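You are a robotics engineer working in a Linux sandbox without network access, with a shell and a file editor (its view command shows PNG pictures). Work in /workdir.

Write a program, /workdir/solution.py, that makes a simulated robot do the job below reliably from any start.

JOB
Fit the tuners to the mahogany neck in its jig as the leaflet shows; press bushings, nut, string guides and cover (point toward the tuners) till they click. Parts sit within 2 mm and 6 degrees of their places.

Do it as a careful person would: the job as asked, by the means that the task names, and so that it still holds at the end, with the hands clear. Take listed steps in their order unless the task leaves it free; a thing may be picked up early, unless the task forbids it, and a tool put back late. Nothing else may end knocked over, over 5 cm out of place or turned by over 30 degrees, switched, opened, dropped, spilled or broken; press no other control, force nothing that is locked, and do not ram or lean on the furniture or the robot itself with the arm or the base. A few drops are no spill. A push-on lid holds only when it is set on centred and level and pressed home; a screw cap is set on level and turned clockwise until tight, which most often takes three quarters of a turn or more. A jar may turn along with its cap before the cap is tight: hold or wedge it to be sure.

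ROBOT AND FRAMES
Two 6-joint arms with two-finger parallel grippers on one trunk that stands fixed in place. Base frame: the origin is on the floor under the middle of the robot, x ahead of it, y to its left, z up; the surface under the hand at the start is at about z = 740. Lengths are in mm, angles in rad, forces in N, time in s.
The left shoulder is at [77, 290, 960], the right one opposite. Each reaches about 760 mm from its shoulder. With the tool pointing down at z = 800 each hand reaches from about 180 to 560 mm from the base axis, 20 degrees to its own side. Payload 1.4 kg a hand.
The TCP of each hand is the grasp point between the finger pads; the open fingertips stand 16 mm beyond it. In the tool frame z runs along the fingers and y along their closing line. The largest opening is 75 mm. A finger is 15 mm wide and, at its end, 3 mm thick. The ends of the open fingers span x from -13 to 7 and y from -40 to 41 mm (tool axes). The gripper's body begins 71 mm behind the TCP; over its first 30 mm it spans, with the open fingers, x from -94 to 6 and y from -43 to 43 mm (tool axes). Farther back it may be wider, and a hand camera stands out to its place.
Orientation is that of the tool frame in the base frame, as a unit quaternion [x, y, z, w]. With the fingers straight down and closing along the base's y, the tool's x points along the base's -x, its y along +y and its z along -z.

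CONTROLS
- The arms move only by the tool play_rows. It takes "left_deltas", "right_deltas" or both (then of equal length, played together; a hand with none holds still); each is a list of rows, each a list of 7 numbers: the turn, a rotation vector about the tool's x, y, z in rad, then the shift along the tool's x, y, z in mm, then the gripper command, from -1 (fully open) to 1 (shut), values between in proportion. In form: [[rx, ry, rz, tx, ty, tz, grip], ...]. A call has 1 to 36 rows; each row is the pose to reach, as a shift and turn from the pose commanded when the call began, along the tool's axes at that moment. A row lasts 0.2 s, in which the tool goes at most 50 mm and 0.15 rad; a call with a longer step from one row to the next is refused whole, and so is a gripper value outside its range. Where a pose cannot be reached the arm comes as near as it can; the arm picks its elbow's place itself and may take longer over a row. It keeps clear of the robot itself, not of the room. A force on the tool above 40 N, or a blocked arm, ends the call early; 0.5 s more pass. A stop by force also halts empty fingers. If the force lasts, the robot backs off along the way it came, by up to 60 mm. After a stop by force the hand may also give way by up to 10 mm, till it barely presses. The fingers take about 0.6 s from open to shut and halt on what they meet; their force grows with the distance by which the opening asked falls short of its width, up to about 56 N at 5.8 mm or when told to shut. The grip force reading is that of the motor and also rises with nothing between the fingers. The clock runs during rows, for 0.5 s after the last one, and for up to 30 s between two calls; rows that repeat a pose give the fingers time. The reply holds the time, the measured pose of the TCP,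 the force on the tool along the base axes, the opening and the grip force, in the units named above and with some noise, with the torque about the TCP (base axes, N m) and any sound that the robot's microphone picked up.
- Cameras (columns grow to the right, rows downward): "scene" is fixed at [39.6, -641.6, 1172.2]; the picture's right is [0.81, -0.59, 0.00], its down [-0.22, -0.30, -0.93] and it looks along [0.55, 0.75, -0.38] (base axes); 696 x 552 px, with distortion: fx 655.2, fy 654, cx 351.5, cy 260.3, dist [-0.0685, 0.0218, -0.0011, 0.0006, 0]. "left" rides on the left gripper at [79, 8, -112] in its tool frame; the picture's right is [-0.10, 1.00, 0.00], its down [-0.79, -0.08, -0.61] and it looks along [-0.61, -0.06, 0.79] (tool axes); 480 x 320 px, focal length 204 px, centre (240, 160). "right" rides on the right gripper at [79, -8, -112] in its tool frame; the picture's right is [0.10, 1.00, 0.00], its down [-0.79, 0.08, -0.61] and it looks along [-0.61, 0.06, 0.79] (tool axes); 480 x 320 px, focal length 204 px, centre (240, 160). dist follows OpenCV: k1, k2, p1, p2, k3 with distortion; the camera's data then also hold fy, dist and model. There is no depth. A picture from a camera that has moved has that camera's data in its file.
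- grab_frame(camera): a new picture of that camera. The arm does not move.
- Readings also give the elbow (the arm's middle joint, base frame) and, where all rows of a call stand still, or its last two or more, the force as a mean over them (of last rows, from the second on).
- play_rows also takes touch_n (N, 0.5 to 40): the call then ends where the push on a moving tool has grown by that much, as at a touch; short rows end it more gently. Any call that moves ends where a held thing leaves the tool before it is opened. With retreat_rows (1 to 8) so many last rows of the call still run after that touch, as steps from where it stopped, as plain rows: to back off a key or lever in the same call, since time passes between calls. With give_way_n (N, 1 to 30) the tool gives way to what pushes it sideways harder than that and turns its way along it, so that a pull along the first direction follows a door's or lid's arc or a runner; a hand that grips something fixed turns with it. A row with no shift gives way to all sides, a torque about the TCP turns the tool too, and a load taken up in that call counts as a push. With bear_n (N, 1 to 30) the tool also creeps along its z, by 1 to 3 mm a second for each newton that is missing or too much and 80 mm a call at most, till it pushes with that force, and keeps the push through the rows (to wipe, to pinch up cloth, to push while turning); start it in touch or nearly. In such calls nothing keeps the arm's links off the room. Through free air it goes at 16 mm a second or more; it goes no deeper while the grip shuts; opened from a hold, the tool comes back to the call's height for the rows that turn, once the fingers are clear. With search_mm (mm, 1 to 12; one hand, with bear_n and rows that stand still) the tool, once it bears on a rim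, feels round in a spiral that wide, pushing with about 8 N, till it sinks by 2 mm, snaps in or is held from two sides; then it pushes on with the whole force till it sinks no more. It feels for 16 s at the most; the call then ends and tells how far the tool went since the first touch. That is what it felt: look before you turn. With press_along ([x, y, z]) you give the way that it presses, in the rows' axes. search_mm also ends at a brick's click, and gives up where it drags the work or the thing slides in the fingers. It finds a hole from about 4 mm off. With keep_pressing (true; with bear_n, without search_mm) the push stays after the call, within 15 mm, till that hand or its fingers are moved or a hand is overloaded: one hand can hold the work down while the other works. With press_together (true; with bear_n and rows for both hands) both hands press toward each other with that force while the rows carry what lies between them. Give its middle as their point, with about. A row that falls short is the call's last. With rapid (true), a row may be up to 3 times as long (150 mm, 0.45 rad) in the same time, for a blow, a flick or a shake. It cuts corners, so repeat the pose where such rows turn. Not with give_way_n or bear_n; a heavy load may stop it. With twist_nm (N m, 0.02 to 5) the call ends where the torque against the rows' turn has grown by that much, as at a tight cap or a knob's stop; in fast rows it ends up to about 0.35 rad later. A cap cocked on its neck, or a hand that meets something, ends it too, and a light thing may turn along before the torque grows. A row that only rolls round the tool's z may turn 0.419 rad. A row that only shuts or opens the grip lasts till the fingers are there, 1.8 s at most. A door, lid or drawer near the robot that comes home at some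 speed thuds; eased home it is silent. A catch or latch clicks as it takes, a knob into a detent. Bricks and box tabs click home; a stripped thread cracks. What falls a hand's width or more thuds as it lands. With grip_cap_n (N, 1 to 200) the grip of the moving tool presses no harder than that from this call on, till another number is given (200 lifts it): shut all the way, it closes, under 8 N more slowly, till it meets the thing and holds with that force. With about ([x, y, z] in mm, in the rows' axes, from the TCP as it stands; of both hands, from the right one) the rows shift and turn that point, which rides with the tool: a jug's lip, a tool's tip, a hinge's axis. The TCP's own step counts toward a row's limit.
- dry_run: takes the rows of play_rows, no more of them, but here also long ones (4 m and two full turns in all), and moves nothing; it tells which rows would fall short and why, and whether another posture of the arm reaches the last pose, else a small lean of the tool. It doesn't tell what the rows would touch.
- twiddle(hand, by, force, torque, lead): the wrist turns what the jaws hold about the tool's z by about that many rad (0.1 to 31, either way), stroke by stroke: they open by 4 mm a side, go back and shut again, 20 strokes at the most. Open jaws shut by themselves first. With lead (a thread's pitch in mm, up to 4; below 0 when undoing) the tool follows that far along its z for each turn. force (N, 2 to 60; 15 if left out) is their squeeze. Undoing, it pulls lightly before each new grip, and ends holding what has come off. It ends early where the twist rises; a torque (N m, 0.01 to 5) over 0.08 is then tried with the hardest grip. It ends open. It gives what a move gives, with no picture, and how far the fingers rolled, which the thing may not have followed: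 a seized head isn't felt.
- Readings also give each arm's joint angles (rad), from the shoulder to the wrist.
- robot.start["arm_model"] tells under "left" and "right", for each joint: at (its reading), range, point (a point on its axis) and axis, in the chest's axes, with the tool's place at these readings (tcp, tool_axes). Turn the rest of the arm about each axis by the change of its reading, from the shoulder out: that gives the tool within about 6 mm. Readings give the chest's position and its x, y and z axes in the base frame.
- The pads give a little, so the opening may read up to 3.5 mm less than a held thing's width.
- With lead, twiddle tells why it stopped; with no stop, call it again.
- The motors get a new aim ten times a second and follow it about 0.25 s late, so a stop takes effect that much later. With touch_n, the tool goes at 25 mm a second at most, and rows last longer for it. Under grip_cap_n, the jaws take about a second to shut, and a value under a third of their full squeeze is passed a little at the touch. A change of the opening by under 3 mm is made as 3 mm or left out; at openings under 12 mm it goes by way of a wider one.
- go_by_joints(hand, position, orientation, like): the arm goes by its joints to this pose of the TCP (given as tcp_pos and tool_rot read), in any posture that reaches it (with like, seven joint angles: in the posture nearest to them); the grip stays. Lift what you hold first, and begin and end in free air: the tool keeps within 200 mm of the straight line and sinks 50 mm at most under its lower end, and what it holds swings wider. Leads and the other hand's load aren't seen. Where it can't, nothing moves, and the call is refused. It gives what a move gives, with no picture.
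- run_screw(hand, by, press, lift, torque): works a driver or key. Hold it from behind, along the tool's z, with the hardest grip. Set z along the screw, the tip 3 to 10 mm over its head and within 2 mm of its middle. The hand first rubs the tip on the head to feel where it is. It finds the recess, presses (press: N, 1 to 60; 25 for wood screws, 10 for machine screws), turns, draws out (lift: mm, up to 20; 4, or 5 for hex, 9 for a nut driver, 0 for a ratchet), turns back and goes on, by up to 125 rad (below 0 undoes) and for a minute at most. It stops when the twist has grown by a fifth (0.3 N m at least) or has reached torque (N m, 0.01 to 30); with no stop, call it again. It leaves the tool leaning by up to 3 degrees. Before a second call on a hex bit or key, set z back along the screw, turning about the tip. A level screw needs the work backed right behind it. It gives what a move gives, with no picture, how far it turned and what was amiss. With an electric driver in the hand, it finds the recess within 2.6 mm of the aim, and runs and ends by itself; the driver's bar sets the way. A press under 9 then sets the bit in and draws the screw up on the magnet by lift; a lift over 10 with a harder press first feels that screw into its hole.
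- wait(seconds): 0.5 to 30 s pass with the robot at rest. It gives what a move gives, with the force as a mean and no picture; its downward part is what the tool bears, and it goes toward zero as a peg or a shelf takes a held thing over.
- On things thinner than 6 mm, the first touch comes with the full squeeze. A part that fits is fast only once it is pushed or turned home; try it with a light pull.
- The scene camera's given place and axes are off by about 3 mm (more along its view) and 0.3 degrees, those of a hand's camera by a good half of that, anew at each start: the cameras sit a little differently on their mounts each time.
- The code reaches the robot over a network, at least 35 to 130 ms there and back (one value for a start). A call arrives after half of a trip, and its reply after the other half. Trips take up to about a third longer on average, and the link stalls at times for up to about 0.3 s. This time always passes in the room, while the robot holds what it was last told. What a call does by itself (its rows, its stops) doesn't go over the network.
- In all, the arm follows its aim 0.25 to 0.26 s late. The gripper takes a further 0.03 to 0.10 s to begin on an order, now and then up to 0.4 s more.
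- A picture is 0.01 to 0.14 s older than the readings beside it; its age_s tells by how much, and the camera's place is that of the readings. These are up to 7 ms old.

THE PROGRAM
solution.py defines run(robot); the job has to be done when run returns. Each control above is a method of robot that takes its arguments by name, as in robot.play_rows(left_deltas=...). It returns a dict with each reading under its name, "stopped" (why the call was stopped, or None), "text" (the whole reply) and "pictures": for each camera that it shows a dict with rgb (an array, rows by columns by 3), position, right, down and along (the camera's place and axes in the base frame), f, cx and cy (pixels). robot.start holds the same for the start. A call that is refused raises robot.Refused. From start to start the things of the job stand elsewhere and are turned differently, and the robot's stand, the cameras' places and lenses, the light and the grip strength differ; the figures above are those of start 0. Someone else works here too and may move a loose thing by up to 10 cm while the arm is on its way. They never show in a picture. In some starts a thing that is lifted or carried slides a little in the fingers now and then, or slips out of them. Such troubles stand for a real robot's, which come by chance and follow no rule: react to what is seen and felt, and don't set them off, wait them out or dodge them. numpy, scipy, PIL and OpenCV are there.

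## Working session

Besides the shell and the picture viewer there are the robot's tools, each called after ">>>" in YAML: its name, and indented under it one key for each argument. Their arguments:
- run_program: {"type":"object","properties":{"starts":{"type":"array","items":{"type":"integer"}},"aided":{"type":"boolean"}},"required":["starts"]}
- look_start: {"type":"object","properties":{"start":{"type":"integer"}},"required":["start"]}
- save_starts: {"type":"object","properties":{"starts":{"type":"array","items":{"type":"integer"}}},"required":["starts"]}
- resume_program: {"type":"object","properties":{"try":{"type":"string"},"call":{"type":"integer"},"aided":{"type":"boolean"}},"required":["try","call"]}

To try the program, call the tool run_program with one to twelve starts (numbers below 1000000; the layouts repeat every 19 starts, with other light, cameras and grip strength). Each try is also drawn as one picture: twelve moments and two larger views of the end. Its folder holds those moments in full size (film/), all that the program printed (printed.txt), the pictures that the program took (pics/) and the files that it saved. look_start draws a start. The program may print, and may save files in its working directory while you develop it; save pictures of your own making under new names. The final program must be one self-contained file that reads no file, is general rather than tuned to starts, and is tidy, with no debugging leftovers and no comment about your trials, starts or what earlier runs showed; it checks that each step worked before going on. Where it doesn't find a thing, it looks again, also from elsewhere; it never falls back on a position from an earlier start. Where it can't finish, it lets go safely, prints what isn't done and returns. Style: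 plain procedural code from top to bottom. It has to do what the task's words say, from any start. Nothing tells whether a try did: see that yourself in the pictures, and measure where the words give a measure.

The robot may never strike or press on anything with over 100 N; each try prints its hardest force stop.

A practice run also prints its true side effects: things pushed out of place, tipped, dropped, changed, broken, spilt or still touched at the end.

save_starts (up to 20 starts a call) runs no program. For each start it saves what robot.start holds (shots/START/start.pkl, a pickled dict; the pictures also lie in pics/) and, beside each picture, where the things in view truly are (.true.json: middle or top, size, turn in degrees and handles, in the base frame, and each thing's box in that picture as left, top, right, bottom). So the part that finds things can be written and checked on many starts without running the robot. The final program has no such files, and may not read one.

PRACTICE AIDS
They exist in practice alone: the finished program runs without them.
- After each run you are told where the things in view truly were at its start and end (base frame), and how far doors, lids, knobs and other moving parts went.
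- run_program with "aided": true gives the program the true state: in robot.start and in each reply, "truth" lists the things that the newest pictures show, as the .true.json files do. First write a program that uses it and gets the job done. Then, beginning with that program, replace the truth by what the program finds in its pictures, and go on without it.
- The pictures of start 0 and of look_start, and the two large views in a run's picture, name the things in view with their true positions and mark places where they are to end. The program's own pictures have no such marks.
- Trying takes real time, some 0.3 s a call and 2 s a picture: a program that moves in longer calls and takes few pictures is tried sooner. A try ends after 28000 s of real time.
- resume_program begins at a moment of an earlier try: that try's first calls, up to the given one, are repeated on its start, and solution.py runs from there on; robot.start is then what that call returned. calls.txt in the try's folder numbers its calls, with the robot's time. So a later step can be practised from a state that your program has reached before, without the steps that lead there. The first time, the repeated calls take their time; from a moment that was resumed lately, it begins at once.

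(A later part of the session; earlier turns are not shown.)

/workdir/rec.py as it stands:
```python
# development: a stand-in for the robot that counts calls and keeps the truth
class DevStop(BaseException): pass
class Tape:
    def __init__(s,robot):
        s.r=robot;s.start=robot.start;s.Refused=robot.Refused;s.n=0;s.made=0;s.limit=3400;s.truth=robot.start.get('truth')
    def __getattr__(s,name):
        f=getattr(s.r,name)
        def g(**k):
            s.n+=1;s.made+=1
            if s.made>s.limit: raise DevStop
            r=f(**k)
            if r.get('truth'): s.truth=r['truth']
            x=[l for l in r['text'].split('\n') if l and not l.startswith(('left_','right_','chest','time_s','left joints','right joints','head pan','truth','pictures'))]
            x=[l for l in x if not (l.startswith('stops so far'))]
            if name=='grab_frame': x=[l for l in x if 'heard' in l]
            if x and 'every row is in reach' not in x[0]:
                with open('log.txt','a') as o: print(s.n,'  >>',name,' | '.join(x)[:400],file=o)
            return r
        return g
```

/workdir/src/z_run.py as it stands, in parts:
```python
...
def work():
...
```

```bash
cd /workdir && sed -n 2061,2635p solution.py | cut -c1-200 | head -c 29500
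```

```text
    lead = sum(slot_signs(nut.frame, view) - slot_signs(flipped, view) for view in views)
    if abs(lead) < 0.12:
        lead = sum(slot_signs(nut.frame, view) - slot_signs(flipped, view) for view in close_views(middle_of(nut), 22, 4, views))
    if lead < 0:
        nut.frame = flipped


# ---------------------------------------------------------------- picking up and setting down

def approach_of(tool):
    """The way up that keeps a part between the open fingers."""
    return unit(Z - tool[:3, 1] * tool[2, 1])


def squeezed(kind, frame, grip):
    """A part's pose in the tool frame once the pads have lined it up as the grip intends."""
    closing = grip[:3, 1]
    wanted = frame[:3, :3].T @ Y
    closing = unit(wanted * [1, 1, 0]) if kind not in ("nut", "cover") else closing
    centre = apply(frame, grip[None, :3, 3] + 12 * grip[:3, 2])[0]
    frame = twisted(frame, np.r_[np.cross(frame[:3, :3] @ closing, Y), 0, 0, 0], centre)
    return shifted(frame, Y * (inverse(grip)[1, 3] - frame[1, 3]))


def feasible_move(part, goal, detour):
    """The best move for a part among those that the robot says it can make, or None."""
    map_obstacles(part)
    for _ in range(12):
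        move = plan_move(part, goal, detour)
        if move.cost == np.inf:
            break
        tool = part.frame @ move.grip
        part.failed.append((move.hand, tool))
        set_fingers(move.hand, move.width + OPENING)
        if can_reach(move.hand, [shifted(tool, 25 * approach_of(tool)), tool]):
            return move
    return None


def drag(part, attempt):
    """Bears lightly on a part that the fingers can't get round, and drags it into the open; tells whether an arm got there."""
    run_up = 7 * (attempt % 2)
    for _ in range(8):
        cost, hand, tool, tip, way = plan_drag(part, run_up, 8 + 4 * attempt)
        if cost < np.inf and set_fingers(hand, 0) and can_reach(hand, [shifted(tool, shift) for shift in (20 * Z, -8 * Z, way - 8 * Z)]):
            break
    else:
        return False
    travel(hand, shifted(tool, 20 * Z))
    look(hand)
    for height in (10, 4, 0):
        settle(hand, shifted(tool, height * Z), 1.2, 1.2, 3, tip)
    bear(hand, -3.0)
    glide(hand, shifted(tool_pose(hand), way + (4 + run_up / 2) * unit(way)), 3)
    bear(hand, 0.0)
    glide(hand, shifted(tool, way + 25 * Z), 8)
    set_fingers(hand, 25)
    part.frame, part.failed = shifted(part.frame, way - 3 * unit(way)), []
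    return True


def reach_round(hand, tool, easing):
    """Lowers the open fingers round a part, and tells whether they got there; the limits ease by so much with each attempt.

    Fingertips that stop a little short stand on the ground. If they stop far short, they stand on the part.
    """
    for attempt in range(7):
        settle(hand, shifted(tool, 4 * approach_of(tool)), 1.3, 2, 3, pace=5)
        settle(hand, tool, 1.7, 0.8, 3)
        miss, slack = miss_of(hand, tool), 1 + easing * attempt
        if miss[2] < -3.6 - 0.4 * S.setbacks:
            break
        if length(miss[:2]) < 1.7 * slack and miss[2] < 0.8 * slack:
            return True
    return False


def lifts_neck(hand):
    """Raises the hand a little, and tells whether the neck's landmarks have then left their places."""
    matches = look(hand).neck_matches
    glide(hand, shifted(tool_pose(hand), 7 * Z), 3)
    now = look(hand).neck_matches
    return now < 0.45 * matches - 5


def pick(part, move, goal):
    hand, arm = move.hand, S.arm[move.hand]
    tool = part.frame @ move.grip
    perched, part.lodged = neck_is_on_posts() and middle_of(part)[2] > NECK_LEVEL, False
    way, height = approach_of(tool), 28 if part.kind.endswith("tuner") or perched else 17
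    ahead = np.clip(32 - 1.8 * shelf_gap(middle_of(part), (tool @ arm.mount)[:3, 3]), 0, 55)  # so as to see past the shelf
    lookout = shifted(tool, height * way + ahead * (X + 0.4 * Z))
    travel(hand, shifted(lookout, 4 * way))
    settle(hand, lookout, 2.5, 3, 2, pace=6)
    view = look(hand)
    seen = refit(part.kind, [view], part.frame, np.diag([0.01, 0.01, 0.02, 1, 1, 0.1]), star([0, 0, 0, 2, 2, 0]))
    if not is_there(seen):
        raise Setback(f"the {part.kind} isn't where it was")
    tool = seen.frame @ move.grip
    if ahead > 5:
        glide(hand, shifted(tool, height * way), 5)
    settle(hand, shifted(tool, (height - 7) * way), 1.5, 3, 3, pace=5)
    if not reach_round(hand, tool, 0.1 if perched else 0.25):
        glide(hand, shifted(tool, height * way), 5)
        raise Setback(f"the fingers don't get round the {part.kind}")
    set_fingers(hand, 0)
    reached = tool_pose(hand)
    frame = squeezed(part.kind, inverse(reached) @ seen.frame, move.grip)
    arm.held = Record(kind=part.kind, frame=frame, width=move.width, source=reached, goal=goal)
    check_grip(hand)
    S.parts.remove(part)
    if perched and lifts_neck(hand):
        glide(hand, reached, 3)
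        let_go(hand)
        raise Setback(f"the neck comes along with the {part.kind}")
    glide(hand, shifted(reached, 25 * way), 8)


def held_poses(kind, view, tool, frame):
    """The best fits of a part between the pads: if it has crept a little from this pose, and if it has slid."""
    hub, (x, y, z) = apply(frame, np.array([S.shapes[kind].weight], float))[0], tool[:3, :3].T
    swing, cock = (np.r_[axis, np.cross(axis, hub - tool[:3, 3] - 12 * z)] for axis in (y, np.cross(y, frame[:3, 2])))
    spin = np.r_[frame[:3, 2], np.cross(frame[:3, 2], hub - frame[:3, 3])] * kind.endswith("tuner")
    modes = np.array([swing, spin if S.shapes[kind].spins else cock, np.r_[0, 0, 0, x], np.r_[0, 0, 0, z]])
    crept = [0.012, 0.06 if S.shapes[kind].spins else 0.008, 0.8, 0.8]
    return [refit(kind, [view], frame, np.vstack([modes * sizes, np.diag([0.008] * 3 + [0.25] * 3)]),
                  np.vstack([modes * sizes * share for share in (-2.5, -1.5, -0.7, 0.7, 1.5, 2.5)]))
            for sizes in np.array([crept, [0.2, 0.15, 3, 3]])[..., None]]


def see_held(hand):
    """Corrects where the held part sits in the fingers, and tells whether it was seen there."""
    view, held, tool = look(hand), S.arm[hand].held, tool_pose(hand)
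    frame = tool @ held.frame
    crept, slid = held_poses(held.kind, view, tool, frame)
    # Shaded sides hardly show and a ring seen from above hides its lean, so with the small parts a wrong pose may fit better.
    plausible = held.kind in ("nut", "bushing", "guide") and crept.edges > 0.41
    seen = slid if slid.edges > max(crept.edges + (0.15 if S.shapes[held.kind].spins else 0.1), 0.36) and slid.score > crept.score and not plausible else crept
    if seen.edges < (0.27 if is_there(seen) else 0.44):
        return False
    held.frame = inverse(tool) @ seen.frame
    if seen is slid and seen.frame[:3, 2] @ frame[:3, 2] < np.cos({"bushing": 9, "guide": 7}.get(held.kind, 5) * DEG):
        raise Setback(f"the {held.kind} has slid in the fingers")
    return True


def hover(hand, frame, height):
    """Brings the held part so high over a pose, and looks how it sits in the fingers."""
    tool = frame @ inverse(S.arm[hand].held.frame)
    travel(hand, shifted(tool, (height + 6) * Z))
    settle(hand, shifted(tool, height * Z), 2, 2, 2, pace=6)
    return see_held(hand)


def hold_over(hand, goals, height):
    """Brings the held part over the handiest of these goals, and gives that goal."""
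    held = S.arm[hand].held
    map_obstacles()
    tools = goals @ inverse(held.frame)
    costs = np.min([fitting_cost(hand, shifted(tools, lift * Z), held.width + OPENING) + 2 * lift for lift in (0.5, 1.5, 3)], 0)
    for k in np.argsort(costs)[:4]:
        if costs[k] < np.inf and can_reach(hand, [shifted(tools[k], height * Z), tools[k]]):
            if not hover(hand, goals[k], height) and held.kind == "bushing" and S.setbacks < 4:
                raise Setback("the bushing isn't to be seen where it should be in the fingers")
            return goals[k]
    raise Setback(f"the {held.kind} can't be brought to its place in this grip")


def bring(hand, frame, across, along, tries):
    """Nudges the held part to a pose, minding its foot most; gives how far the foot is then off."""
    held = S.arm[hand].held
    tool, foot = frame @ inverse(held.frame), held.frame[:3, 3]
    settle(hand, tool, across, along, tries, foot, lever=S.shapes[held.kind].lever)
    return -miss_of(hand, tool, foot)


def bear_down(hand, frame, height):
    """Nudges the held part once toward this height over a pose; gives how far from that pose its foot then is."""
    return bring(hand, shifted(frame, height * Z), 0, 0, 1) + height * Z


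def press_held(hand, forces):
    held = S.arm[hand].held
    press(hand, (held.frame @ [0, 0, FITS[held.kind].face / 2, 1])[:3], forces)


def beside_post(hand, goal):
    """Whether the hand holds a bushing that is too far from its goal to be on the post."""
    held = S.arm[hand].held
    return held.kind == "bushing" and length((tool_pose(hand) @ held.frame - goal)[:2, 3]) > 4.8


def lower_into(hand, goal, rim, floor):
    """Lowers the held part into a recess, from its rim down to a floor, both so far above a goal.

    As long as it lands on the rim, it is lifted and tried where the recess is then likeliest to be,
    given that the camera tells least about distances along its line of sight.
    """
    sight = unit(goal[:3, 3] - (tool_pose(hand) @ S.arm[hand].mount)[:3, 3])
    strays = np.mgrid[-7:7.1:0.25, -7:7.1:0.25, :1].reshape(3, -1).T
    odds = (2 + length(strays - 0.5 * sight * [1, 1, 0]) ** 2 - 0.8 * (strays @ sight - 0.5 * sight[:2] @ sight[:2]) ** 2) ** -2
    kind, landings, depth = S.arm[hand].held.kind, [rim - 0.4], min(3.2, 0.55 * (rim - floor))
    for tap in range(21):
        stray, level = strays[odds.argmax()], np.clip(np.median(landings) + 0.4, rim, rim + 1.5)
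        aim = twisted(goal, np.r_[0, 0, 0.5 * DEG * np.sqrt(tap) * np.sin(1.7 * tap), stray])
        if tap and tap % 7 == 0:
            bring(hand, shifted(goal, (rim + 7) * Z), 2, 2, 2)
            see_held(hand)
        over = bring(hand, shifted(aim, (level + 1.8) * Z), 0.7, 1.0, 4) + (level + 1.8) * Z
        off = over if over[2] < level - depth else bear_down(hand, aim, level - 5)
        if off[2] > level + 0.4:
            off = bear_down(hand, aim, level - 5)
        there = shifted(aim, off * [1, 1, 0])
        if off[2] < level - 1.2:
            off[2] = bear_down(hand, there, max(level - 6, floor - 1))[2]
        if kind == "guide" and level - depth <= off[2] < np.median(landings) - 1.5 and S.clicks < 1:
            press_held(hand, FORCES[:2])
        if S.clicks > 0:
            return
        if off[2] < level - depth:
            if not beside_post(hand, goal) and bring(hand, shifted(there, floor * Z), 3, 0.8, 3)[2] < 4.2 and not beside_post(hand, goal):
                return
            bring(hand, shifted(there, (level + 2) * Z), 3, 1.5, 2)
        landings.append(max(off[2], rim - 1.5))
        for touched in [stray, *np.linspace(stray + over, stray + off, 3) * [1, 1, 0]]:
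            odds *= 1 - 0.27 * np.exp(-(length(strays - touched) / 1.1) ** 2)
    raise Setback(f"the {kind} won't go into its place")


def let_go(hand):
    """Opens the fingers a little and lifts them clear."""
    arm, tool = S.arm[hand], tool_pose(hand)
    held, arm.held = arm.held, None
    S.parts.append(new_part(held.kind, tool @ held.frame, edges=1.0))
    set_fingers(hand, max(held.width + OPENING, 13))
    glide(hand, shifted(tool, 30 * approach_of(tool)), 6)
    return S.parts[-1]


def set_aside(hand):
    """Sets the held part down where it can be gripped afresh, or else where it was taken from."""
    held = S.arm[hand].held
    map_obstacles()
    finishing = {each: finishing_costs(each, held.kind, held.goal) for each in HANDS}
    for _ in range(4):
        _, tool, cost = staging(hand, held.kind, inverse(held.frame)[None], np.array([held.width + OPENING]), np.zeros(1), held.goal, finishing)
        if cost < np.inf and can_reach(hand, [shifted(tool, 12 * Z), tool]):
            frame = tool @ held.frame
            break
    else:
        frame = held.source @ held.frame
        frame = shifted(frame, np.clip(resting_lift(S.shapes[held.kind], frame), 0, 3) * Z)
    hover(hand, frame, 12)
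    bring(hand, shifted(frame, 4 * Z), 2, 1.5, 2)
    bring(hand, shifted(frame, -0.3 * Z), 2.5, 0.8, 2)
    return let_go(hand)


def fetch(kind, goal):
    """Gets a loose part of this kind into a hand, in a grip that serves to bring it to the goal."""
    part = find_loose(kind, goal[:3, 3])
    for attempt, detour in enumerate((3.5, 5, 7, 10, 14, 20)):
        move, stuck = feasible_move(part, goal, detour), part.lodged
        awkward = move is None or (move.cost > 45 and attempt % 3 < 2)
        if stuck or not awkward or not drag(part, attempt + S.setbacks % 2):
            if move is None:
                part.lodged = False
                raise Setback(f"no arm gets at the {kind}")
            set_fingers(move.hand, move.width + OPENING)
            pick(part, move, goal)
            if move.direct and not stuck:
                return move.hand
            part = set_aside(move.hand)
        S.missed_at, part = middle_of(part), inspect(part)
        if part is None or part.kind != kind:
            raise Setback(f"the {kind} isn't where it was put")
        S.missed_at = None
    raise Setback(f"the {kind} won't come to hand")


def sits_well(frame, goal, round_part, across, low, high, lean):
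    """Whether a pose is so near a goal: sideways, in height and in its turn."""
    off = twist_between(goal, frame)
    return length(off[3:5]) < across and low < off[5] < high and length(off[:2]) < lean and (round_part or abs(off[2]) < lean)


def enter(kind, frame):
    """Lists a part at this pose, in the stead of whatever was thought to be there."""
    part = new_part(kind, frame, edges=1.0)
    S.parts = [each for each in S.parts if (each.fitted and each.kind != kind) or not overlap(part, each)] + [part]
    return part


def found_in_place(kind, goal, rise):
    """After a setback: the part that has come to stand at a goal all the same, or None."""
    if not S.setbacks or any(part.lodged for part in S.parts):
        return None
    frame = measure(kind, goal, rise, 2)
    if frame is None or not sits_well(frame, goal, not S.shapes[kind].spins, 2.5, -2, rise, 9 * DEG):
        return None
    return enter(kind, frame)


def confirm(part, goal, rise, *limits):
    """Looks whether a part is in its place, and once more if it doesn't seem so; if not, it counts as loose again."""
    for count, reach in ((2, rise), (4, 14 if part.kind == "bushing" else rise + 3)):
        frame = measure(part.kind, goal, reach, count)
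        part.fitted = frame is not None and sits_well(frame, goal, not S.shapes[part.kind].spins, *limits)
        part.frame, part.lodged = part.frame if frame is None else frame, frame is not None and not part.fitted
        if part.fitted:
            break
    return part.fitted


# ---------------------------------------------------------------- the tuners

POCKET_FLOOR, POCKET_DEPTH, POST_OFFSET = 759.7, 5.3, 1.8
TUNER_LIMITS = (2.4, -2.0, 2.0, 4.5 * DEG)


def tuner_place(x, y):
    return "far tuner" if x > 0 else "near tuner", S.body["jig"] @ pose(turn(Z * np.pi * (x < 0)), (x, y + POST_OFFSET, POCKET_FLOOR))


def part_at(kind, goal):
    """The part of this kind that is fitted at a goal, or None."""
    return next((part for part in S.parts if part.fitted and part.kind == kind and length(part.frame[:3, 3] - goal[:3, 3]) < 12), None)


def seat_tuner(x, y):
    part = found_in_place(*tuner_place(x, y), POCKET_DEPTH)
    if part is None:
        hand = fetch(*tuner_place(x, y))
        hold_over(hand, tuner_place(x, y)[1][None], POCKET_DEPTH + 7)
        goal = tuner_place(x, y)[1]
        lower_into(hand, goal, POCKET_DEPTH, 0)
        bring(hand, goal, 1.5, 0.7, 1)
        part = let_go(hand)
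        disturb("jig", [0, 0, 0.0005, 0.2, 0.2, 0], 240 * Y)
    if not confirm(part, tuner_place(x, y)[1], POCKET_DEPTH, *TUNER_LIMITS):
        raise Setback(f"the {part.kind} doesn't sit in its place")


def seat_tuners():
    """Fills the nest, the far row first, and then looks whether all six tuners are still in place."""
    for x, y in sorted(POSTS, key=lambda post: -post[0]):
        if not part_at(*tuner_place(x, y)):
            accomplish("a tuner", seat_tuner, x, y)
    map_obstacles()
    views = close_views(S.body["jig"][:3, 3] + 775 * Z, 50, 3)
    for x, y in POSTS:
        part = part_at(*tuner_place(x, y))
        seen = refit(part.kind, views, part.frame, np.diag([0.02, 0.02, 0.05, 1, 1, 0.5]), star([0, 0, 0, 1.5, 1.5, 0]))
        part.fitted = is_there(seen) and sits_well(seen.frame, tuner_place(x, y)[1], False, *TUNER_LIMITS)
        part.frame, part.lodged = seen.frame, is_there(seen) and not part.fitted
    if not all(part_at(*tuner_place(x, y)) for x, y in POSTS):
        raise Setback("a tuner has left its place")


# ---------------------------------------------------------------- the neck

NECK_WEIGHT, NECK_LEVEL, POST_TOP, NECK_OPENING = 4.0, 770.3, 796.6, 66.0
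NECK_SEARCH = [(60, -330), (-60, -330), (-60, -170), (60, -170), (60, 0), (-60, 0), (-60, 200), (60, 200)]


def neck_grip(start, goal):
    """The left tool's pose on the neck; it leans no farther than the reach demands, lest the neck roll in the fingers."""
    choices = np.array([(yaw * DEG, pitch * DEG, lean * DEG, lift) for yaw in (-90, 90) for pitch in range(-20, 31, 5)
                        for lean in range(-24, 35, 2) for lift in (0, 4, 8)])
    grips = np.array([pose(turn(-Y * lean) @ pointing_down(yaw, pitch), (0, NECK_BALANCE, 16 + 3 * abs(lean) + lift)) for yaw, pitch, lean, lift in choices])
    _, pitches, leans, lifts = choices.T
    costs = 8 * leans**2 + 0.08 * np.maximum(abs(leans) / DEG - 18, 0) ** 2 + 3 * (pitches - 0.1) ** 2 + 0.3 * lifts
    for frame, weight in ((start, 0.3), (shifted(start, 45 * Z), 0.3), (goal, 1), (shifted(goal, 45 * Z), 0.3)):
        costs += weight * (reach_cost("left", frame @ grips) + body_cost("left", frame @ grips, NECK_OPENING))
    S.neck_known = False
    map_obstacles()
    S.neck_known = True
    costs += np.minimum(clash_cost(start @ grips, NECK_OPENING, stroke=NECK_OPENING - 45), 25)
    if costs.min() == np.inf:
        raise Setback("the neck is out of reach")
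    return grips[costs.argmin()]


def neck_goal(lift=0.0):
    return S.body["jig"] @ pose(position=(0, POST_OFFSET, NECK_LEVEL + lift))


def neck_berth():
    """Where on its cradle the neck is best taken from: as it lay, or nearer to the robot if that is far off."""
    distance = length((S.cradle @ [0, NECK_BALANCE, 0, 1])[:2] + S.origin[:2] - [60, 300])
    return shifted(S.cradle, -X * np.clip(S.cradle[0, 3] - 105, 0, 25) * (distance > 603))


def neck_offsets(goal):
    """How far the neck's head, its middle and its heel are from where this pose has them."""
    points = np.outer([0, NECK_BALANCE, NECK_END], Y)
    return apply(S.body["neck"], points) - apply(goal, points)


def neck_is_down(across=1.3):
    """Whether the neck lies true; the margin kept for errors of measurement shrinks with each setback."""
    (head, middle, _), across = neck_offsets(neck_goal()), min(across + 0.2 * S.setbacks, 1.9)
    return max(length(head[:2]), length(middle[:2])) < across and max(abs(head[2]), abs(middle[2])) < 1.5


def neck_is_on_posts():
    head = neck_offsets(neck_goal())[0]
    return length(head[:2]) < 4 and head[2] < POST_TOP - NECK_LEVEL - 3.5


def see_neck():
    """Measures where the neck lies, by views of its head, its middle and its heel; seeks it if it has moved."""
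    known = S.body["neck"]
    for sought in (False, True):
        if sought:
            x, y = apply(known, NECK_BALANCE * Y[None])[0, :2]
            targets = [(np.clip(x + i, -110, 130), np.clip(y + j, -250, 480)) for i, j in NECK_SEARCH]
            views = overview(np.array(targets), 250)
            roll = (0, 0.3, -0.3, 0, 0.7, -0.7)[S.neck_searches % 6]
            find_neck(views, (x, y, 765), (110, 110, 25), (0.07, 0.3 if roll else 0.05, 0.4), roll)
            S.neck_searches += 1
        disturb("neck", [0.003, 0.02, 0.005, 1.5, 1.5, 1], NECK_BALANCE * Y)
        disturb("jig", [0, 0, 0.001, 0.4, 0.4, 0], 240 * Y)
        views = overview(apply(S.body["neck"], np.outer([-45, 60, 250, 490], Y))[:, :2], 210)
        matches = [view.neck_matches for view in views] or [0]
        if np.mean(matches) > max(70 - 10 * S.setbacks, 40) and min(matches) > max(20 - 2 * S.setbacks, 8):
            S.neck_searches = 0
            return
    S.body["neck"] = known
    raise Setback("the neck isn't to be found")


def see_carried_neck(hands, doubt=1.0):
    """Measures how the neck hangs in the left hand, whose arm flexes under the load."""
    arm, state, part = S.arm["left"], ARM_STATE["left"], BODY_STATE["neck"]
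    views = [snap(hand) for hand in hands]
    S.body["neck"] = tool_pose("left") @ arm.held.frame
    S.spread[state, state][-6:, -6:] += np.diag(2 * doubt * REMAINDER) ** 2
    modes, carried = error_modes("left", arm.reading, arm.angles, arm.slack), np.eye(STATE_SIZE)
    modes[3:] += np.cross(modes[:3].T, S.body["neck"][:3, 3] - tool_pose("left")[:3, 3]).T
    carried[part], carried[part, state] = 0, modes
    S.spread = carried @ S.spread @ carried.T
    disturb("neck", [0.02, 0.005 * doubt**2, 0.002 * doubt, 0.4 * doubt, 2.5, 0.4 * doubt], NECK_BALANCE * Y)
    for view in views:
        locate(view, 9.0)
    arm.held.frame = inverse(tool_pose("left")) @ S.body["neck"]


def steer_neck(frame):
    held = S.arm["left"].held
    nudge("left", frame @ inverse(held.frame), (held.frame @ [0, 80, 0, 1])[:3], [170, 60, 200])


def reach_round_neck(grip):
    """Brings the open left fingers down on both sides of the neck."""
    tool = S.body["neck"] @ grip
    S.arm["left"].grip = 1 - NECK_OPENING / 37.5
    travel("left", shifted(tool, -45 * tool[:3, 2]))
    disturb("neck", [0.001, 0.005, 0.001, 1, 1, 0.3], NECK_BALANCE * Y)
    if look("left").neck_matches < 25:
        raise Setback("the neck isn't where it was")
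    tool = S.body["neck"] @ grip
    glide("left", shifted(tool, -12 * tool[:3, 2]), 8)
    settle("left", tool, 1.5, 2, 4, np.zeros(3), pace=5)
    if length(miss_of("left", tool, np.zeros(3))) > 6:
        raise Setback("the fingers don't get down beside the neck")


def leave_neck():
    S.arm["left"].held = None
    set_fingers("left", NECK_OPENING)
    tool = tool_pose("left")
    glide("left", shifted(tool, -45 * tool[:3, 2]), 8)


def grasp_neck(goal):
    arm = S.arm["left"]
    reach_round_neck(neck_grip(S.body["neck"], goal))
    set_fingers("left", 0)
    arm.held = Record(kind="neck", frame=inverse(tool_pose("left")) @ S.body["neck"], width=48)
    check_grip("left")
    see_carried_neck(["left"], 3)
    bear("left", NECK_WEIGHT)
    see_carried_neck(["left"], 2)


def release_neck(frame):
    """Lets the neck down the last bit to this pose, and takes the hand off it."""
    steer_neck(shifted(frame, -Z))
    S.body["neck"] = frame
    bear("left", 0.0)
    leave_neck()


def carry_neck(frame, pace):
    if glide("left", frame @ inverse(S.arm["left"].held.frame), pace)["stopped"]:
        raise Setback("the neck met something on its way")
    see_carried_neck(["left"], 2)


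def carry_neck_over(frame):
    """Lifts the neck clear of the posts, levels it and brings it over this pose."""
    middle, goal = (apply(each, NECK_BALANCE * Y[None])[0] for each in (S.body["neck"], frame))
    carry_neck(shifted(S.body["neck"], max(POST_TOP + 4 - middle[2], 8) * Z), 6)
    carry_neck(shifted(frame, np.r_[0.85 * (middle - goal)[:2], POST_TOP + 20 - goal[2]]), 8)
    carry_neck(shifted(frame, (POST_TOP + 18 - goal[2]) * Z), 10)


def put_neck_down():
    """Lets go of the neck where it is safe: on the posts if it is on them, or else on its cradle."""
    see_carried_neck(["left"], 2)
    frame = neck_goal() if neck_is_on_posts() else neck_berth()
    if not neck_is_on_posts():
        carry_neck_over(frame)
    for lift in (10, 3, 3):
        steer_neck(shifted(frame, lift * Z))
        see_carried_neck(["left"])
    release_neck(frame)


def draw_neck_in():
    """Slides a neck that lies far off along its cradle to its berth, where the fingers can take it more upright."""
    middle = neck_offsets(neck_berth())[1]
    if middle[0] > 15 and abs(middle[2]) < 3:
        grasp_neck(neck_berth())
        carry_neck(neck_berth(), 2)
        release_neck(S.body["neck"])
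        see_neck()


def lower_neck():
    """Steers the carried neck, watched by the right camera, over the posts and down on them."""
    clear, waited = POST_TOP - NECK_LEVEL, 0
    travel("right", viewpoint("right", neck_goal(clear + 10)[:3, 3], 200, steepness=17 * DEG)[0], np.inf)
    for _ in range(90):
        see_carried_neck(HANDS)
        head, middle, heel = neck_offsets(neck_goal())
        astray = max(length(head[:2]), abs(middle[0]) / 1.4) - 0.1 * waited
        if neck_is_on_posts():
            lift = max(head[2] - 9, 3)
            if head[2] < 5.5 and heel[2] < 6 and astray < 0.6:
                return
        elif astray < (0.9 if head[2] > clear + 1.5 else 1.6) and head[2] < clear + 7 and middle[2] > clear - 1.5:
            lift, waited = clear - 7, -1
        else:
            lift = clear + 4
        waited += lift in (3, clear + 4) or waited < 0
        steer_neck(neck_goal(lift))
    raise Setback("the neck won't go down over the posts")


def mount_neck():
    """Puts the neck on the tuners' posts, or sets it straight if it is on them."""
    see_neck()
    if S.setbacks and not neck_is_on_posts():
        if abs(neck_offsets(neck_goal())[0, 0]) < 95:
            grasp_neck(neck_berth())
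            put_neck_down()
            see_neck()
        seat_tuners()
    if not neck_is_down():
        draw_neck_in()
        grasp_neck(neck_goal())
        if not neck_is_on_posts():
            carry_neck_over(neck_goal())
        lower_neck()
        release_neck(neck_goal())
        see_neck()
    if not neck_is_down():
        raise Setback("the neck doesn't lie true")
    note_neck_in_place()


# ---------------------------------------------------------------- the push fits
```

```bash
cd /workdir && cat mk.py && cat sb.sh && python mk.py - <<'E'
work()
E
cat solution.py
```

```text
# mk.py CHECKPOINT|- 'body' : writes an experiment as solution.py
import sys,textwrap
ck=sys.argv[1];body=sys.stdin.read()
open('/workdir/solution.py','w').write('''import os;os.environ['OMP_NUM_THREADS']='1';os.environ['OPENBLAS_NUM_THREADS']='1'
import sys;sys.path.insert(0,'/workdir')
from lib import *
from rec import Tape,DevStop
def run(robot):
    robot=Tape(robot);t0=time.time()
    try:
        %s
%s
    except (Setback,DevStop) as e: print('STOP',repr(e))
    finally: savelog();print(robot.n,'%%.0fs'%%(time.time()-t0))
'''%("begin(robot)" if ck=='-' else "restore(robot,'/workdir/runs/%s.pkl')"%ck,textwrap.indent(body,' '*8)))
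#!/bin/bash
# sb.sh RUN lo hi : condensed log
awk -v a=$2 -v b=$3 '$1>=a && $1<=b' runs/$1/log.txt | grep -v ' nudge \| settle \| press force\| carried \| jig moved\| seated ' | sed -e 's/np.float64//g; s/  */ /g; s/\[ /[/g; s/ \]/]/g; s/views\?=//; s/part=//; s/change=/ch=/; s/ slid=False.*//; s/move=hand=//; s/trouble=//' | cut -c1-${4:-150}
import os;os.environ['OMP_NUM_THREADS']='1';os.environ['OPENBLAS_NUM_THREADS']='1'
import sys;sys.path.insert(0,'/workdir')
from lib import *
from rec import Tape,DevStop
def run(robot):
    robot=Tape(robot);t0=time.time()
    try:
        begin(robot)
        work()

    except (Setback,DevStop) as e: print('STOP',repr(e))
    finally: savelog();print(robot.n,'%.0fs'%(time.time()-t0))
```

>>> run_program:
  starts: [208,209,210,211,212,213,214]
  aided: true

```text
start 208: the program ran to its end; ended at 2009 s after 1544 calls; force stops 0; side effects: none; picture: runs/092_start208/film.png
truly, at the start (base frame, mm): mahogany neck middle [582.0, 223.0, 777.0], turned -93.0 degrees; bass side tuner middle [367.0, -146.0, 767.0], turned -36.0 degrees; bass side tuner middle [437.0, -157.0, 767.0], turned 28.0 degrees; bass side tuner middle [597.0, -139.0, 758.0], turned 175.0 degrees; treble side tuner middle [357.0, -244.0, 767.0], turned 90.0 degrees; treble side tuner middle [395.0, -298.0, 761.0], turned -112.0 degrees; treble side tuner middle [514.0, -270.0, 767.0], turned -106.0 degrees; tuner bushing middle [310.0, 196.0, 753.0], turned 66.0 degrees; tuner bushing middle [303.0, 232.0, 753.0], turned -70.0 degrees; tuner bushing middle [344.0, 1.0, 747.0], turned 94.0 degrees; tuner bushing middle [346.0, -75.0, 744.0], turned -161.0 degrees; tuner bushing middle [280.0, -2.0, 744.0], turned 167.0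 degrees; tuner bushing middle [348.0, 76.0, 744.0], turned 29.0 degrees; bone nut middle [346.0, 417.0, 742.0], turned -144.0 degrees; truss rod cover middle [345.0, 342.0, 749.0], turned -2.0 degrees; string guide middle [260.0, 287.0, 744.0], turned -16.0 degrees
truly, at the end (base frame, mm): mahogany neck middle [443.0, 221.0, 783.0], turned -90.0 degrees; fittings board middle [312.0, 171.0, 748.0], turned -90.0 degrees; neck jig middle [442.0, 221.0, 755.0], turned -90.0 degrees; tuner board middle [445.0, -205.0, 744.0], turned -90.0 degrees
All parts are fitted.
1544 1400s

start 209: the program ran to its end; ended at 1709 s after 1487 calls; force stops 0; side effects: none; picture: runs/092_start209/film.png
truly, at the start (base frame, mm): mahogany neck middle [605.0, 210.0, 777.0], turned -89.0 degrees; bass side tuner middle [390.0, -178.0, 767.0], turned -9.0 degrees; bass side tuner middle [501.0, -172.0, 767.0], turned 24.0 degrees; bass side tuner middle [565.0, -140.0, 767.0], turned -104.0 degrees; treble side tuner middle [362.0, -264.0, 767.0], turned -27.0 degrees; treble side tuner middle [474.0, -252.0, 767.0], turned -153.0 degrees; treble side tuner middle [578.0, -270.0, 767.0], turned 39.0 degrees; tuner bushing middle [352.0, 190.0, 753.0], turned 86.0 degrees; tuner bushing middle [398.0, 351.0, 744.0], turned 168.0 degrees; tuner bushing middle [396.0, -75.0, 744.0], turned -90.0 degrees; tuner bushing middle [382.0, 43.0, 753.0], turned 158.0 degrees; tuner bushing middle [392.0, 246.0, 746.0], turned 94.0 degrees; tuner bushing middle [375.0, -12.0, 753.0], turned -56.0 degrees; bone nut middle [395.0, 410.0, 742.0], turned 178.0 degrees; truss rod cover middle [332.0, 259.0, 751.0], turned 0.0 degrees; string guide middle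 [317.0, 328.0, 744.0], turned 25.0 degrees
truly, at the end (base frame, mm): mahogany neck middle [554.0, 221.0, 773.0], turned -89.0 degrees; bass side tuner middle [530.0, 21.0, 776.0], turned -90.0 degrees; bass side tuner middle [530.0, -19.0, 776.0], turned -90.0 degrees; bass side tuner middle [530.0, -59.0, 777.0], turned -90.0 degrees; treble side tuner middle [457.0, -19.0, 777.0], turned 90.0 degrees; treble side tuner middle [456.0, -59.0, 777.0], turned 90.0 degrees; treble side tuner middle [457.0, 21.0, 777.0], turned 90.0 degrees; tuner bushing middle [352.0, 190.0, 753.0], turned 86.0 degrees; tuner bushing middle [398.0, 351.0, 744.0], turned 168.0 degrees; tuner bushing middle [396.0, -75.0, 744.0], turned -90.0 degrees; tuner bushing middle [382.0, 43.0, 753.0], turned 158.0 degrees; tuner bushing middle [392.0, 246.0, 746.0], turned 94.0 degrees; tuner bushing middle [375.0, -12.0, 753.0], turned -56.0 degrees; bone nut middle [395.0, 410.0, 742.0], turned 178.0 degrees; truss rod cover middle [332.0, 259.0, 751.0], turned 0.0 degrees; string guide middle [317.0, 328.0, 744.0], turned 25.0 degrees
the neck: the neck isn't in the fingers as it should be
the neck: the neck isn't to be found
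the neck: the neck isn't to be found
the neck: the neck isn't to be found
the neck: the neck isn't to be found
the neck: the neck isn't to be found
the neck: the neck isn't to be found
the neck: the neck isn't to be found
the neck: the neck isn't to be found
the neck: the neck isn't to be found
the neck: the neck isn't to be found
the neck: the neck isn't to be found
the neck: the neck isn't to be found
the neck: the neck isn't to be found
Not done: the neck, bushing 1, bushing 2, bushing 3, bushing 4, bushing 5, bushing 6, the nut, the cover, string guide 1, string guide 2, the last check of the neck
1487 975s

start 210: the program ran to its end; ended at 2952 s after 2147 calls; force stops 0; side effects: none; picture: runs/092_start210/film.png
truly, at the start (base frame, mm): mahogany neck middle [514.0, 267.0, 777.0], turned -91.0 degrees; bass side tuner middle [305.0, -125.0, 767.0], turned 19.0 degrees; bass side tuner middle [382.0, -88.0, 767.0], turned 70.0 degrees; bass side tuner middle [533.0, -101.0, 762.0], turned 49.0 degrees; treble side tuner middle [459.0, -200.0, 767.0], turned -65.0 degrees; treble side tuner middle [378.0, -192.0, 767.0], turned 12.0 degrees; treble side tuner middle [534.0, -204.0, 762.0], turned 5.0 degrees; tuner bushing middle [255.0, 89.0, 753.0], turned 132.0 degrees; tuner bushing middle [295.0, -43.0, 744.0], turned 28.0 degrees; tuner bushing middle [281.0, 132.0, 753.0], turned -18.0 degrees; tuner bushing middle [294.0, 42.0, 744.0], turned 96.0 degrees; tuner bushing middle [233.0, -40.0, 746.0], turned -175.0 degrees; tuner bushing middle [228.0, 54.0, 744.0], turned -21.0 degrees; bone nut middle [225.0, 462.0, 742.0], turned -177.0 degrees; truss rod cover middle [294.0, 335.0, 749.0], turned -134.0 degrees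; string guide middle [292.0, 424.0, 744.0], turned -128.0 degrees
truly, at the end (base frame, mm): mahogany neck middle [394.0, 271.0, 783.0], turned -90.0 degrees; bass side tuner middle [429.0, 70.0, 777.0], turned -90.0 degrees; bass side tuner middle [429.0, -10.0, 777.0], turned -90.0 degrees; bass side tuner middle [429.0, 30.0, 777.0], turned -90.0 degrees; treble side tuner middle [357.0, 30.0, 777.0], turned 90.0 degrees; treble side tuner middle [357.0, -10.0, 777.0], turned 90.0 degrees; treble side tuner middle [357.0, 71.0, 777.0], turned 90.0 degrees; tuner bushing middle [372.0, 34.0, 783.0], turned 44.0 degrees; tuner bushing middle [414.0, -6.0, 783.0], turned 154.0 degrees; tuner bushing middle [414.0, 34.0, 783.0], turned 78.0 degrees; tuner bushing middle [372.0, -6.0, 783.0], turned 37.0 degrees; tuner bushing middle [373.0, 74.0, 783.0], turned 15.0 degrees; tuner bushing middle [415.0, 74.0, 783.0], turned -149.0 degrees; bone nut middle [394.0, 137.0, 795.0], turned -90.0 degrees; truss rod cover middle [394.0, 107.0, 783.0], turned -90.0 degrees; string guide middle [375.0, 104.0, 786.0], turned 91.0 degrees
the nut: the nut won't go into its slot
the nut: the nut won't go into its slot
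All parts are fitted.
2147 2314s

start 211: the program ran to its end; ended at 3461 s after 2481 calls; force stops 0; side effects: none; picture: runs/092_start211/film.png
truly, at the start (base frame, mm): mahogany neck middle [483.0, 54.0, 777.0], turned -89.0 degrees; bass side tuner middle [189.0, -406.0, 761.0], turned 96.0 degrees; bass side tuner middle [268.0, -287.0, 767.0], turned -23.0 degrees; bass side tuner middle [509.0, -311.0, 758.0], turned -26.0 degrees; treble side tuner middle [252.0, -386.0, 767.0], turned -178.0 degrees; treble side tuner middle [345.0, -394.0, 767.0], turned 90.0 degrees; treble side tuner middle [463.0, -431.0, 767.0], turned -159.0 degrees; tuner bushing middle [246.0, 16.0, 744.0], turned -74.0 degrees; tuner bushing middle [247.0, -118.0, 744.0], turned 151.0 degrees; tuner bushing middle [229.0, 106.0, 753.0], turned 141.0 degrees; tuner bushing middle [182.0, -117.0, 746.0], turned 107.0 degrees; tuner bushing middle [212.0, -167.0, 753.0], turned -90.0 degrees; tuner bushing middle [179.0, -181.0, 744.0], turned -90.0 degrees; bone nut middle [214.0, 244.0, 751.0], turned 86.0 degrees; truss rod cover middle [176.0, 192.0, 746.0], turned -119.0 degrees; string guide middle [243.0, 180.0, 744.0], turned 127.0 degrees
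truly, at the end (base frame, mm): mahogany neck middle [343.0, 72.0, 783.0], turned -90.0 degrees; bass side tuner middle [378.0, -128.0, 777.0], turned -90.0 degrees; bass side tuner middle [378.0, -208.0, 777.0], turned -90.0 degrees; bass side tuner middle [378.0, -168.0, 777.0], turned -90.0 degrees; treble side tuner middle [307.0, -208.0, 777.0], turned 90.0 degrees; treble side tuner middle [307.0, -168.0, 777.0], turned 90.0 degrees; treble side tuner middle [307.0, -128.0, 777.0], turned 90.0 degrees; tuner bushing middle [322.0, -165.0, 783.0], turned 31.0 degrees; tuner bushing middle [364.0, -205.0, 783.0], turned 145.0 degrees; tuner bushing middle [322.0, -125.0, 783.0], turned 118.0 degrees; tuner bushing middle [364.0, -125.0, 783.0], turned 42.0 degrees; tuner bushing middle [322.0, -205.0, 783.0], turned -105.0 degrees; tuner bushing middle [364.0, -165.0, 783.0], turned 30.0 degrees; bone nut middle [343.0, -61.0, 795.0], turned -90.0 degrees; truss rod cover middle [343.0, -92.0, 783.0], turned -90.0 degrees; string guide middle [324.0, -95.0, 786.0], turned 45.0 degrees
the nut: the nut won't go into its slot
the cover: the cover isn't where it was put
the cover: the right hand didn't get to its place
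the cover: the right hand didn't get to its place
the cover: the right hand didn't get to its place
the cover: the right hand didn't get to its place
string guide 1: the guide has slid in the fingers
All parts are fitted.
2481 2489s

start 212: the program ran to its end; ended at 2035 s after 1638 calls; force stops 0; side effects: none; picture: runs/092_start212/film.png
truly, at the start (base frame, mm): mahogany neck middle [564.0, 229.0, 777.0], turned -92.0 degrees; bass side tuner middle [321.0, -118.0, 761.0], turned 115.0 degrees; bass side tuner middle [505.0, -292.0, 767.0], turned -173.0 degrees; bass side tuner middle [578.0, -176.0, 768.0], turned 123.0 degrees; treble side tuner middle [386.0, -302.0, 762.0], turned -169.0 degrees; treble side tuner middle [445.0, -244.0, 767.0], turned 90.0 degrees; treble side tuner middle [580.0, -239.0, 767.0], turned 118.0 degrees; tuner bushing middle [328.0, -53.0, 753.0], turned -88.0 degrees; tuner bushing middle [264.0, 269.0, 744.0], turned 118.0 degrees; tuner bushing middle [332.0, 79.0, 753.0], turned -94.0 degrees; tuner bushing middle [279.0, 185.0, 744.0], turned -88.0 degrees; tuner bushing middle [342.0, -13.0, 746.0], turned 180.0 degrees; tuner bushing middle [278.0, 77.0, 744.0], turned -38.0 degrees; bone nut middle [305.0, 326.0, 751.0], turned -147.0 degrees; truss rod cover middle [305.0, 366.0, 754.0], turned -85.0 degrees; string guide middle [320.0, 409.0, 753.0], turned -165.0 degrees
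truly, at the end (base frame, mm): mahogany neck middle [443.0, 221.0, 783.0], turned -90.0 degrees; bass side tuner middle [478.0, -60.0, 777.0], turned -90.0 degrees; bass side tuner middle [478.0, 20.0, 777.0], turned -90.0 degrees; bass side tuner middle [478.0, -20.0, 777.0], turned -90.0 degrees; treble side tuner middle [406.0, 21.0, 777.0], turned 90.0 degrees; treble side tuner middle [406.0, -60.0, 777.0], turned 90.0 degrees; treble side tuner middle [406.0, -19.0, 777.0], turned 90.0 degrees; tuner bushing middle [463.0, -56.0, 783.0], turned 169.0 degrees; tuner bushing middle [421.0, 24.0, 783.0], turned -151.0 degrees; tuner bushing middle [421.0, -56.0, 783.0], turned -122.0 degrees; tuner bushing middle [421.0, -16.0, 783.0], turned 120.0 degrees; tuner bushing middle [463.0, 24.0, 783.0], turned -150.0 degrees; tuner bushing middle [463.0, -16.0, 783.0], turned 73.0 degrees; bone nut middle [442.0, 87.0, 795.0], turned -91.0 degrees; truss rod cover middle [442.0, 57.0, 783.0], turned -91.0 degrees; string guide middle [423.0, 54.0, 786.0], turned -179.0 degrees
bushing 5: the bushing has slid in the fingers
All parts are fitted.
1638 1380s

start 213: the program ran to its end; ended at 1968 s after 1527 calls; force stops 0; side effects: none; picture: runs/092_start213/film.png
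truly, at the start (base frame, mm): mahogany neck middle [518.0, 201.0, 777.0], turned -90.0 degrees; bass side tuner middle [261.0, -185.0, 767.0], turned 167.0 degrees; bass side tuner middle [395.0, -168.0, 767.0], turned -90.0 degrees; bass side tuner middle [550.0, -160.0, 761.0], turned -28.0 degrees; treble side tuner middle [261.0, -253.0, 767.0], turned 96.0 degrees; treble side tuner middle [375.0, -264.0, 767.0], turned 123.0 degrees; treble side tuner middle [477.0, -246.0, 767.0], turned -152.0 degrees; tuner bushing middle [253.0, 60.0, 753.0], turned -34.0 degrees; tuner bushing middle [277.0, 152.0, 753.0], turned -5.0 degrees; tuner bushing middle [298.0, -15.0, 744.0], turned -144.0 degrees; tuner bushing middle [296.0, 78.0, 744.0], turned 52.0 degrees; tuner bushing middle [297.0, 17.0, 744.0], turned -128.0 degrees; tuner bushing middle [286.0, -98.0, 744.0], turned 4.0 degrees; bone nut middle [278.0, 410.0, 751.0], turned 0.0 degrees; truss rod cover middle [231.0, 302.0, 754.0], turned -44.0 degrees; string guide middle [206.0, 207.0, 744.0], turned -19.0 degrees
truly, at the end (base frame, mm): mahogany neck middle [393.0, 221.0, 783.0], turned -90.0 degrees; neck jig middle [392.0, 222.0, 755.0], turned -90.0 degrees; fittings board middle [254.0, 180.0, 748.0], turned -90.0 degrees; tuner board middle [395.0, -205.0, 744.0], turned -90.0 degrees; neck cradle middle [518.0, 201.0, 752.0], turned -90.0 degrees
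All parts are fitted.
1527 1408s

start 214: the program ran to its end; ended at 2696 s after 2085 calls; force stops 0; side effects: none; picture: runs/092_start214/film.png
truly, at the start (base frame, mm): mahogany neck middle [598.0, 125.0, 777.0], turned -90.0 degrees; bass side tuner middle [379.0, -340.0, 767.0], turned -179.0 degrees; bass side tuner middle [477.0, -267.0, 767.0], turned -116.0 degrees; bass side tuner middle [558.0, -246.0, 767.0], turned 8.0 degrees; treble side tuner middle [343.0, -409.0, 762.0], turned 176.0 degrees; treble side tuner middle [491.0, -372.0, 767.0], turned 31.0 degrees; treble side tuner middle [578.0, -386.0, 769.0], turned 67.0 degrees; tuner bushing middle [282.0, -96.0, 746.0], turned -90.0 degrees; tuner bushing middle [300.0, 159.0, 753.0], turned 141.0 degrees; tuner bushing middle [279.0, -59.0, 744.0], turned -32.0 degrees; tuner bushing middle [342.0, 37.0, 746.0], turned 65.0 degrees; tuner bushing middle [344.0, 1.0, 744.0], turned -32.0 degrees; tuner bushing middle [319.0, 69.0, 753.0], turned -87.0 degrees; bone nut middle [282.0, 307.0, 749.0], turned -180.0 degrees; truss rod cover middle [287.0, 244.0, 754.0], turned -177.0 degrees; string guide middle [314.0, 210.0, 753.0], turned -86.0 degrees
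truly, at the end (base frame, mm): mahogany neck middle [443.0, 121.0, 783.0], turned -90.0 degrees; bass side tuner middle [478.0, -80.0, 777.0], turned -90.0 degrees; bass side tuner middle [479.0, -160.0, 777.0], turned -90.0 degrees; bass side tuner middle [478.0, -119.0, 777.0], turned -90.0 degrees; treble side tuner middle [407.0, -120.0, 777.0], turned 90.0 degrees; treble side tuner middle [407.0, -159.0, 777.0], turned 90.0 degrees; treble side tuner middle [407.0, -79.0, 777.0], turned 90.0 degrees; tuner bushing middle [422.0, -116.0, 783.0], turned 46.0 degrees; tuner bushing middle [422.0, -76.0, 783.0], turned 29.0 degrees; tuner bushing middle [464.0, -76.0, 783.0], turned 104.0 degrees; tuner bushing middle [422.0, -156.0, 783.0], turned 135.0 degrees; tuner bushing middle [464.0, -156.0, 783.0], turned 11.0 degrees; tuner bushing middle [464.0, -116.0, 783.0], turned 90.0 degrees; bone nut middle [443.0, -13.0, 795.0], turned 91.0 degrees; truss rod cover middle [443.0, -43.0, 783.0], turned -90.0 degrees; string guide middle [424.0, -46.0, 786.0], turned -164.0 degrees
bushing 1: the bushing has slid in the fingers
bushing 2: the bushing has slid in the fingers
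string guide 1: the guide isn't where it was put
All parts are fitted.
2085 1765s
```

```bash
cd /workdir && grep -n "ck_\|checkpoint" runs/092_start209/log.txt | head; ls runs/092_start209/*.pkl; grep -n "setback" runs/092_start209/log.txt | head -3 | cut -c1-200; cat t10.py | head -30
```

```text
2:83 checkpoint name=finding the things
47:126 checkpoint name=a tuner
102:175 checkpoint name=a tuner
215:247 checkpoint name=a tuner
270:296 checkpoint name=a tuner
331:346 checkpoint name=a tuner
452:416 checkpoint name=a tuner
459:425 checkpoint name=the tuners
runs/092_start209/ck_126.pkl
runs/092_start209/ck_175.pkl
runs/092_start209/ck_247.pkl
runs/092_start209/ck_296.pkl
runs/092_start209/ck_346.pkl
runs/092_start209/ck_416.pkl
runs/092_start209/ck_425.pkl
runs/092_start209/ck_83.pkl
runs/092_start209/notes.pkl
473:461 setback trouble=the neck isn't in the fingers as it should be
478:539 setback trouble=the neck isn't to be found
483:617 setback trouble=the neck isn't to be found
# t10.py RUN name lo hi : moves of things, by the truth
import sys;from lib import *
run=sys.argv[1];name=sys.argv[2];lo=int(sys.argv[3]) if len(sys.argv)>3 else 0;hi=int(sys.argv[4]) if len(sys.argv)>4 else 1e9
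seen=set()
for e in entries(run,lambda e:lo<=e['call']<=hi):
    r=[(*map(int,t['centre']),int(t.get('yaw') or 0) if len(sys.argv)>5 else '',t.get('tilt')) for t in e.get('truth') or [] if name in t['name']]
    new=[x for x in r if x not in seen];seen|=set(r)
    if new: print(e['call'],e['what'],*['(%s)'%' '.join(str(a) for a in x if a!='') for x in new],end='; ')
print()
```

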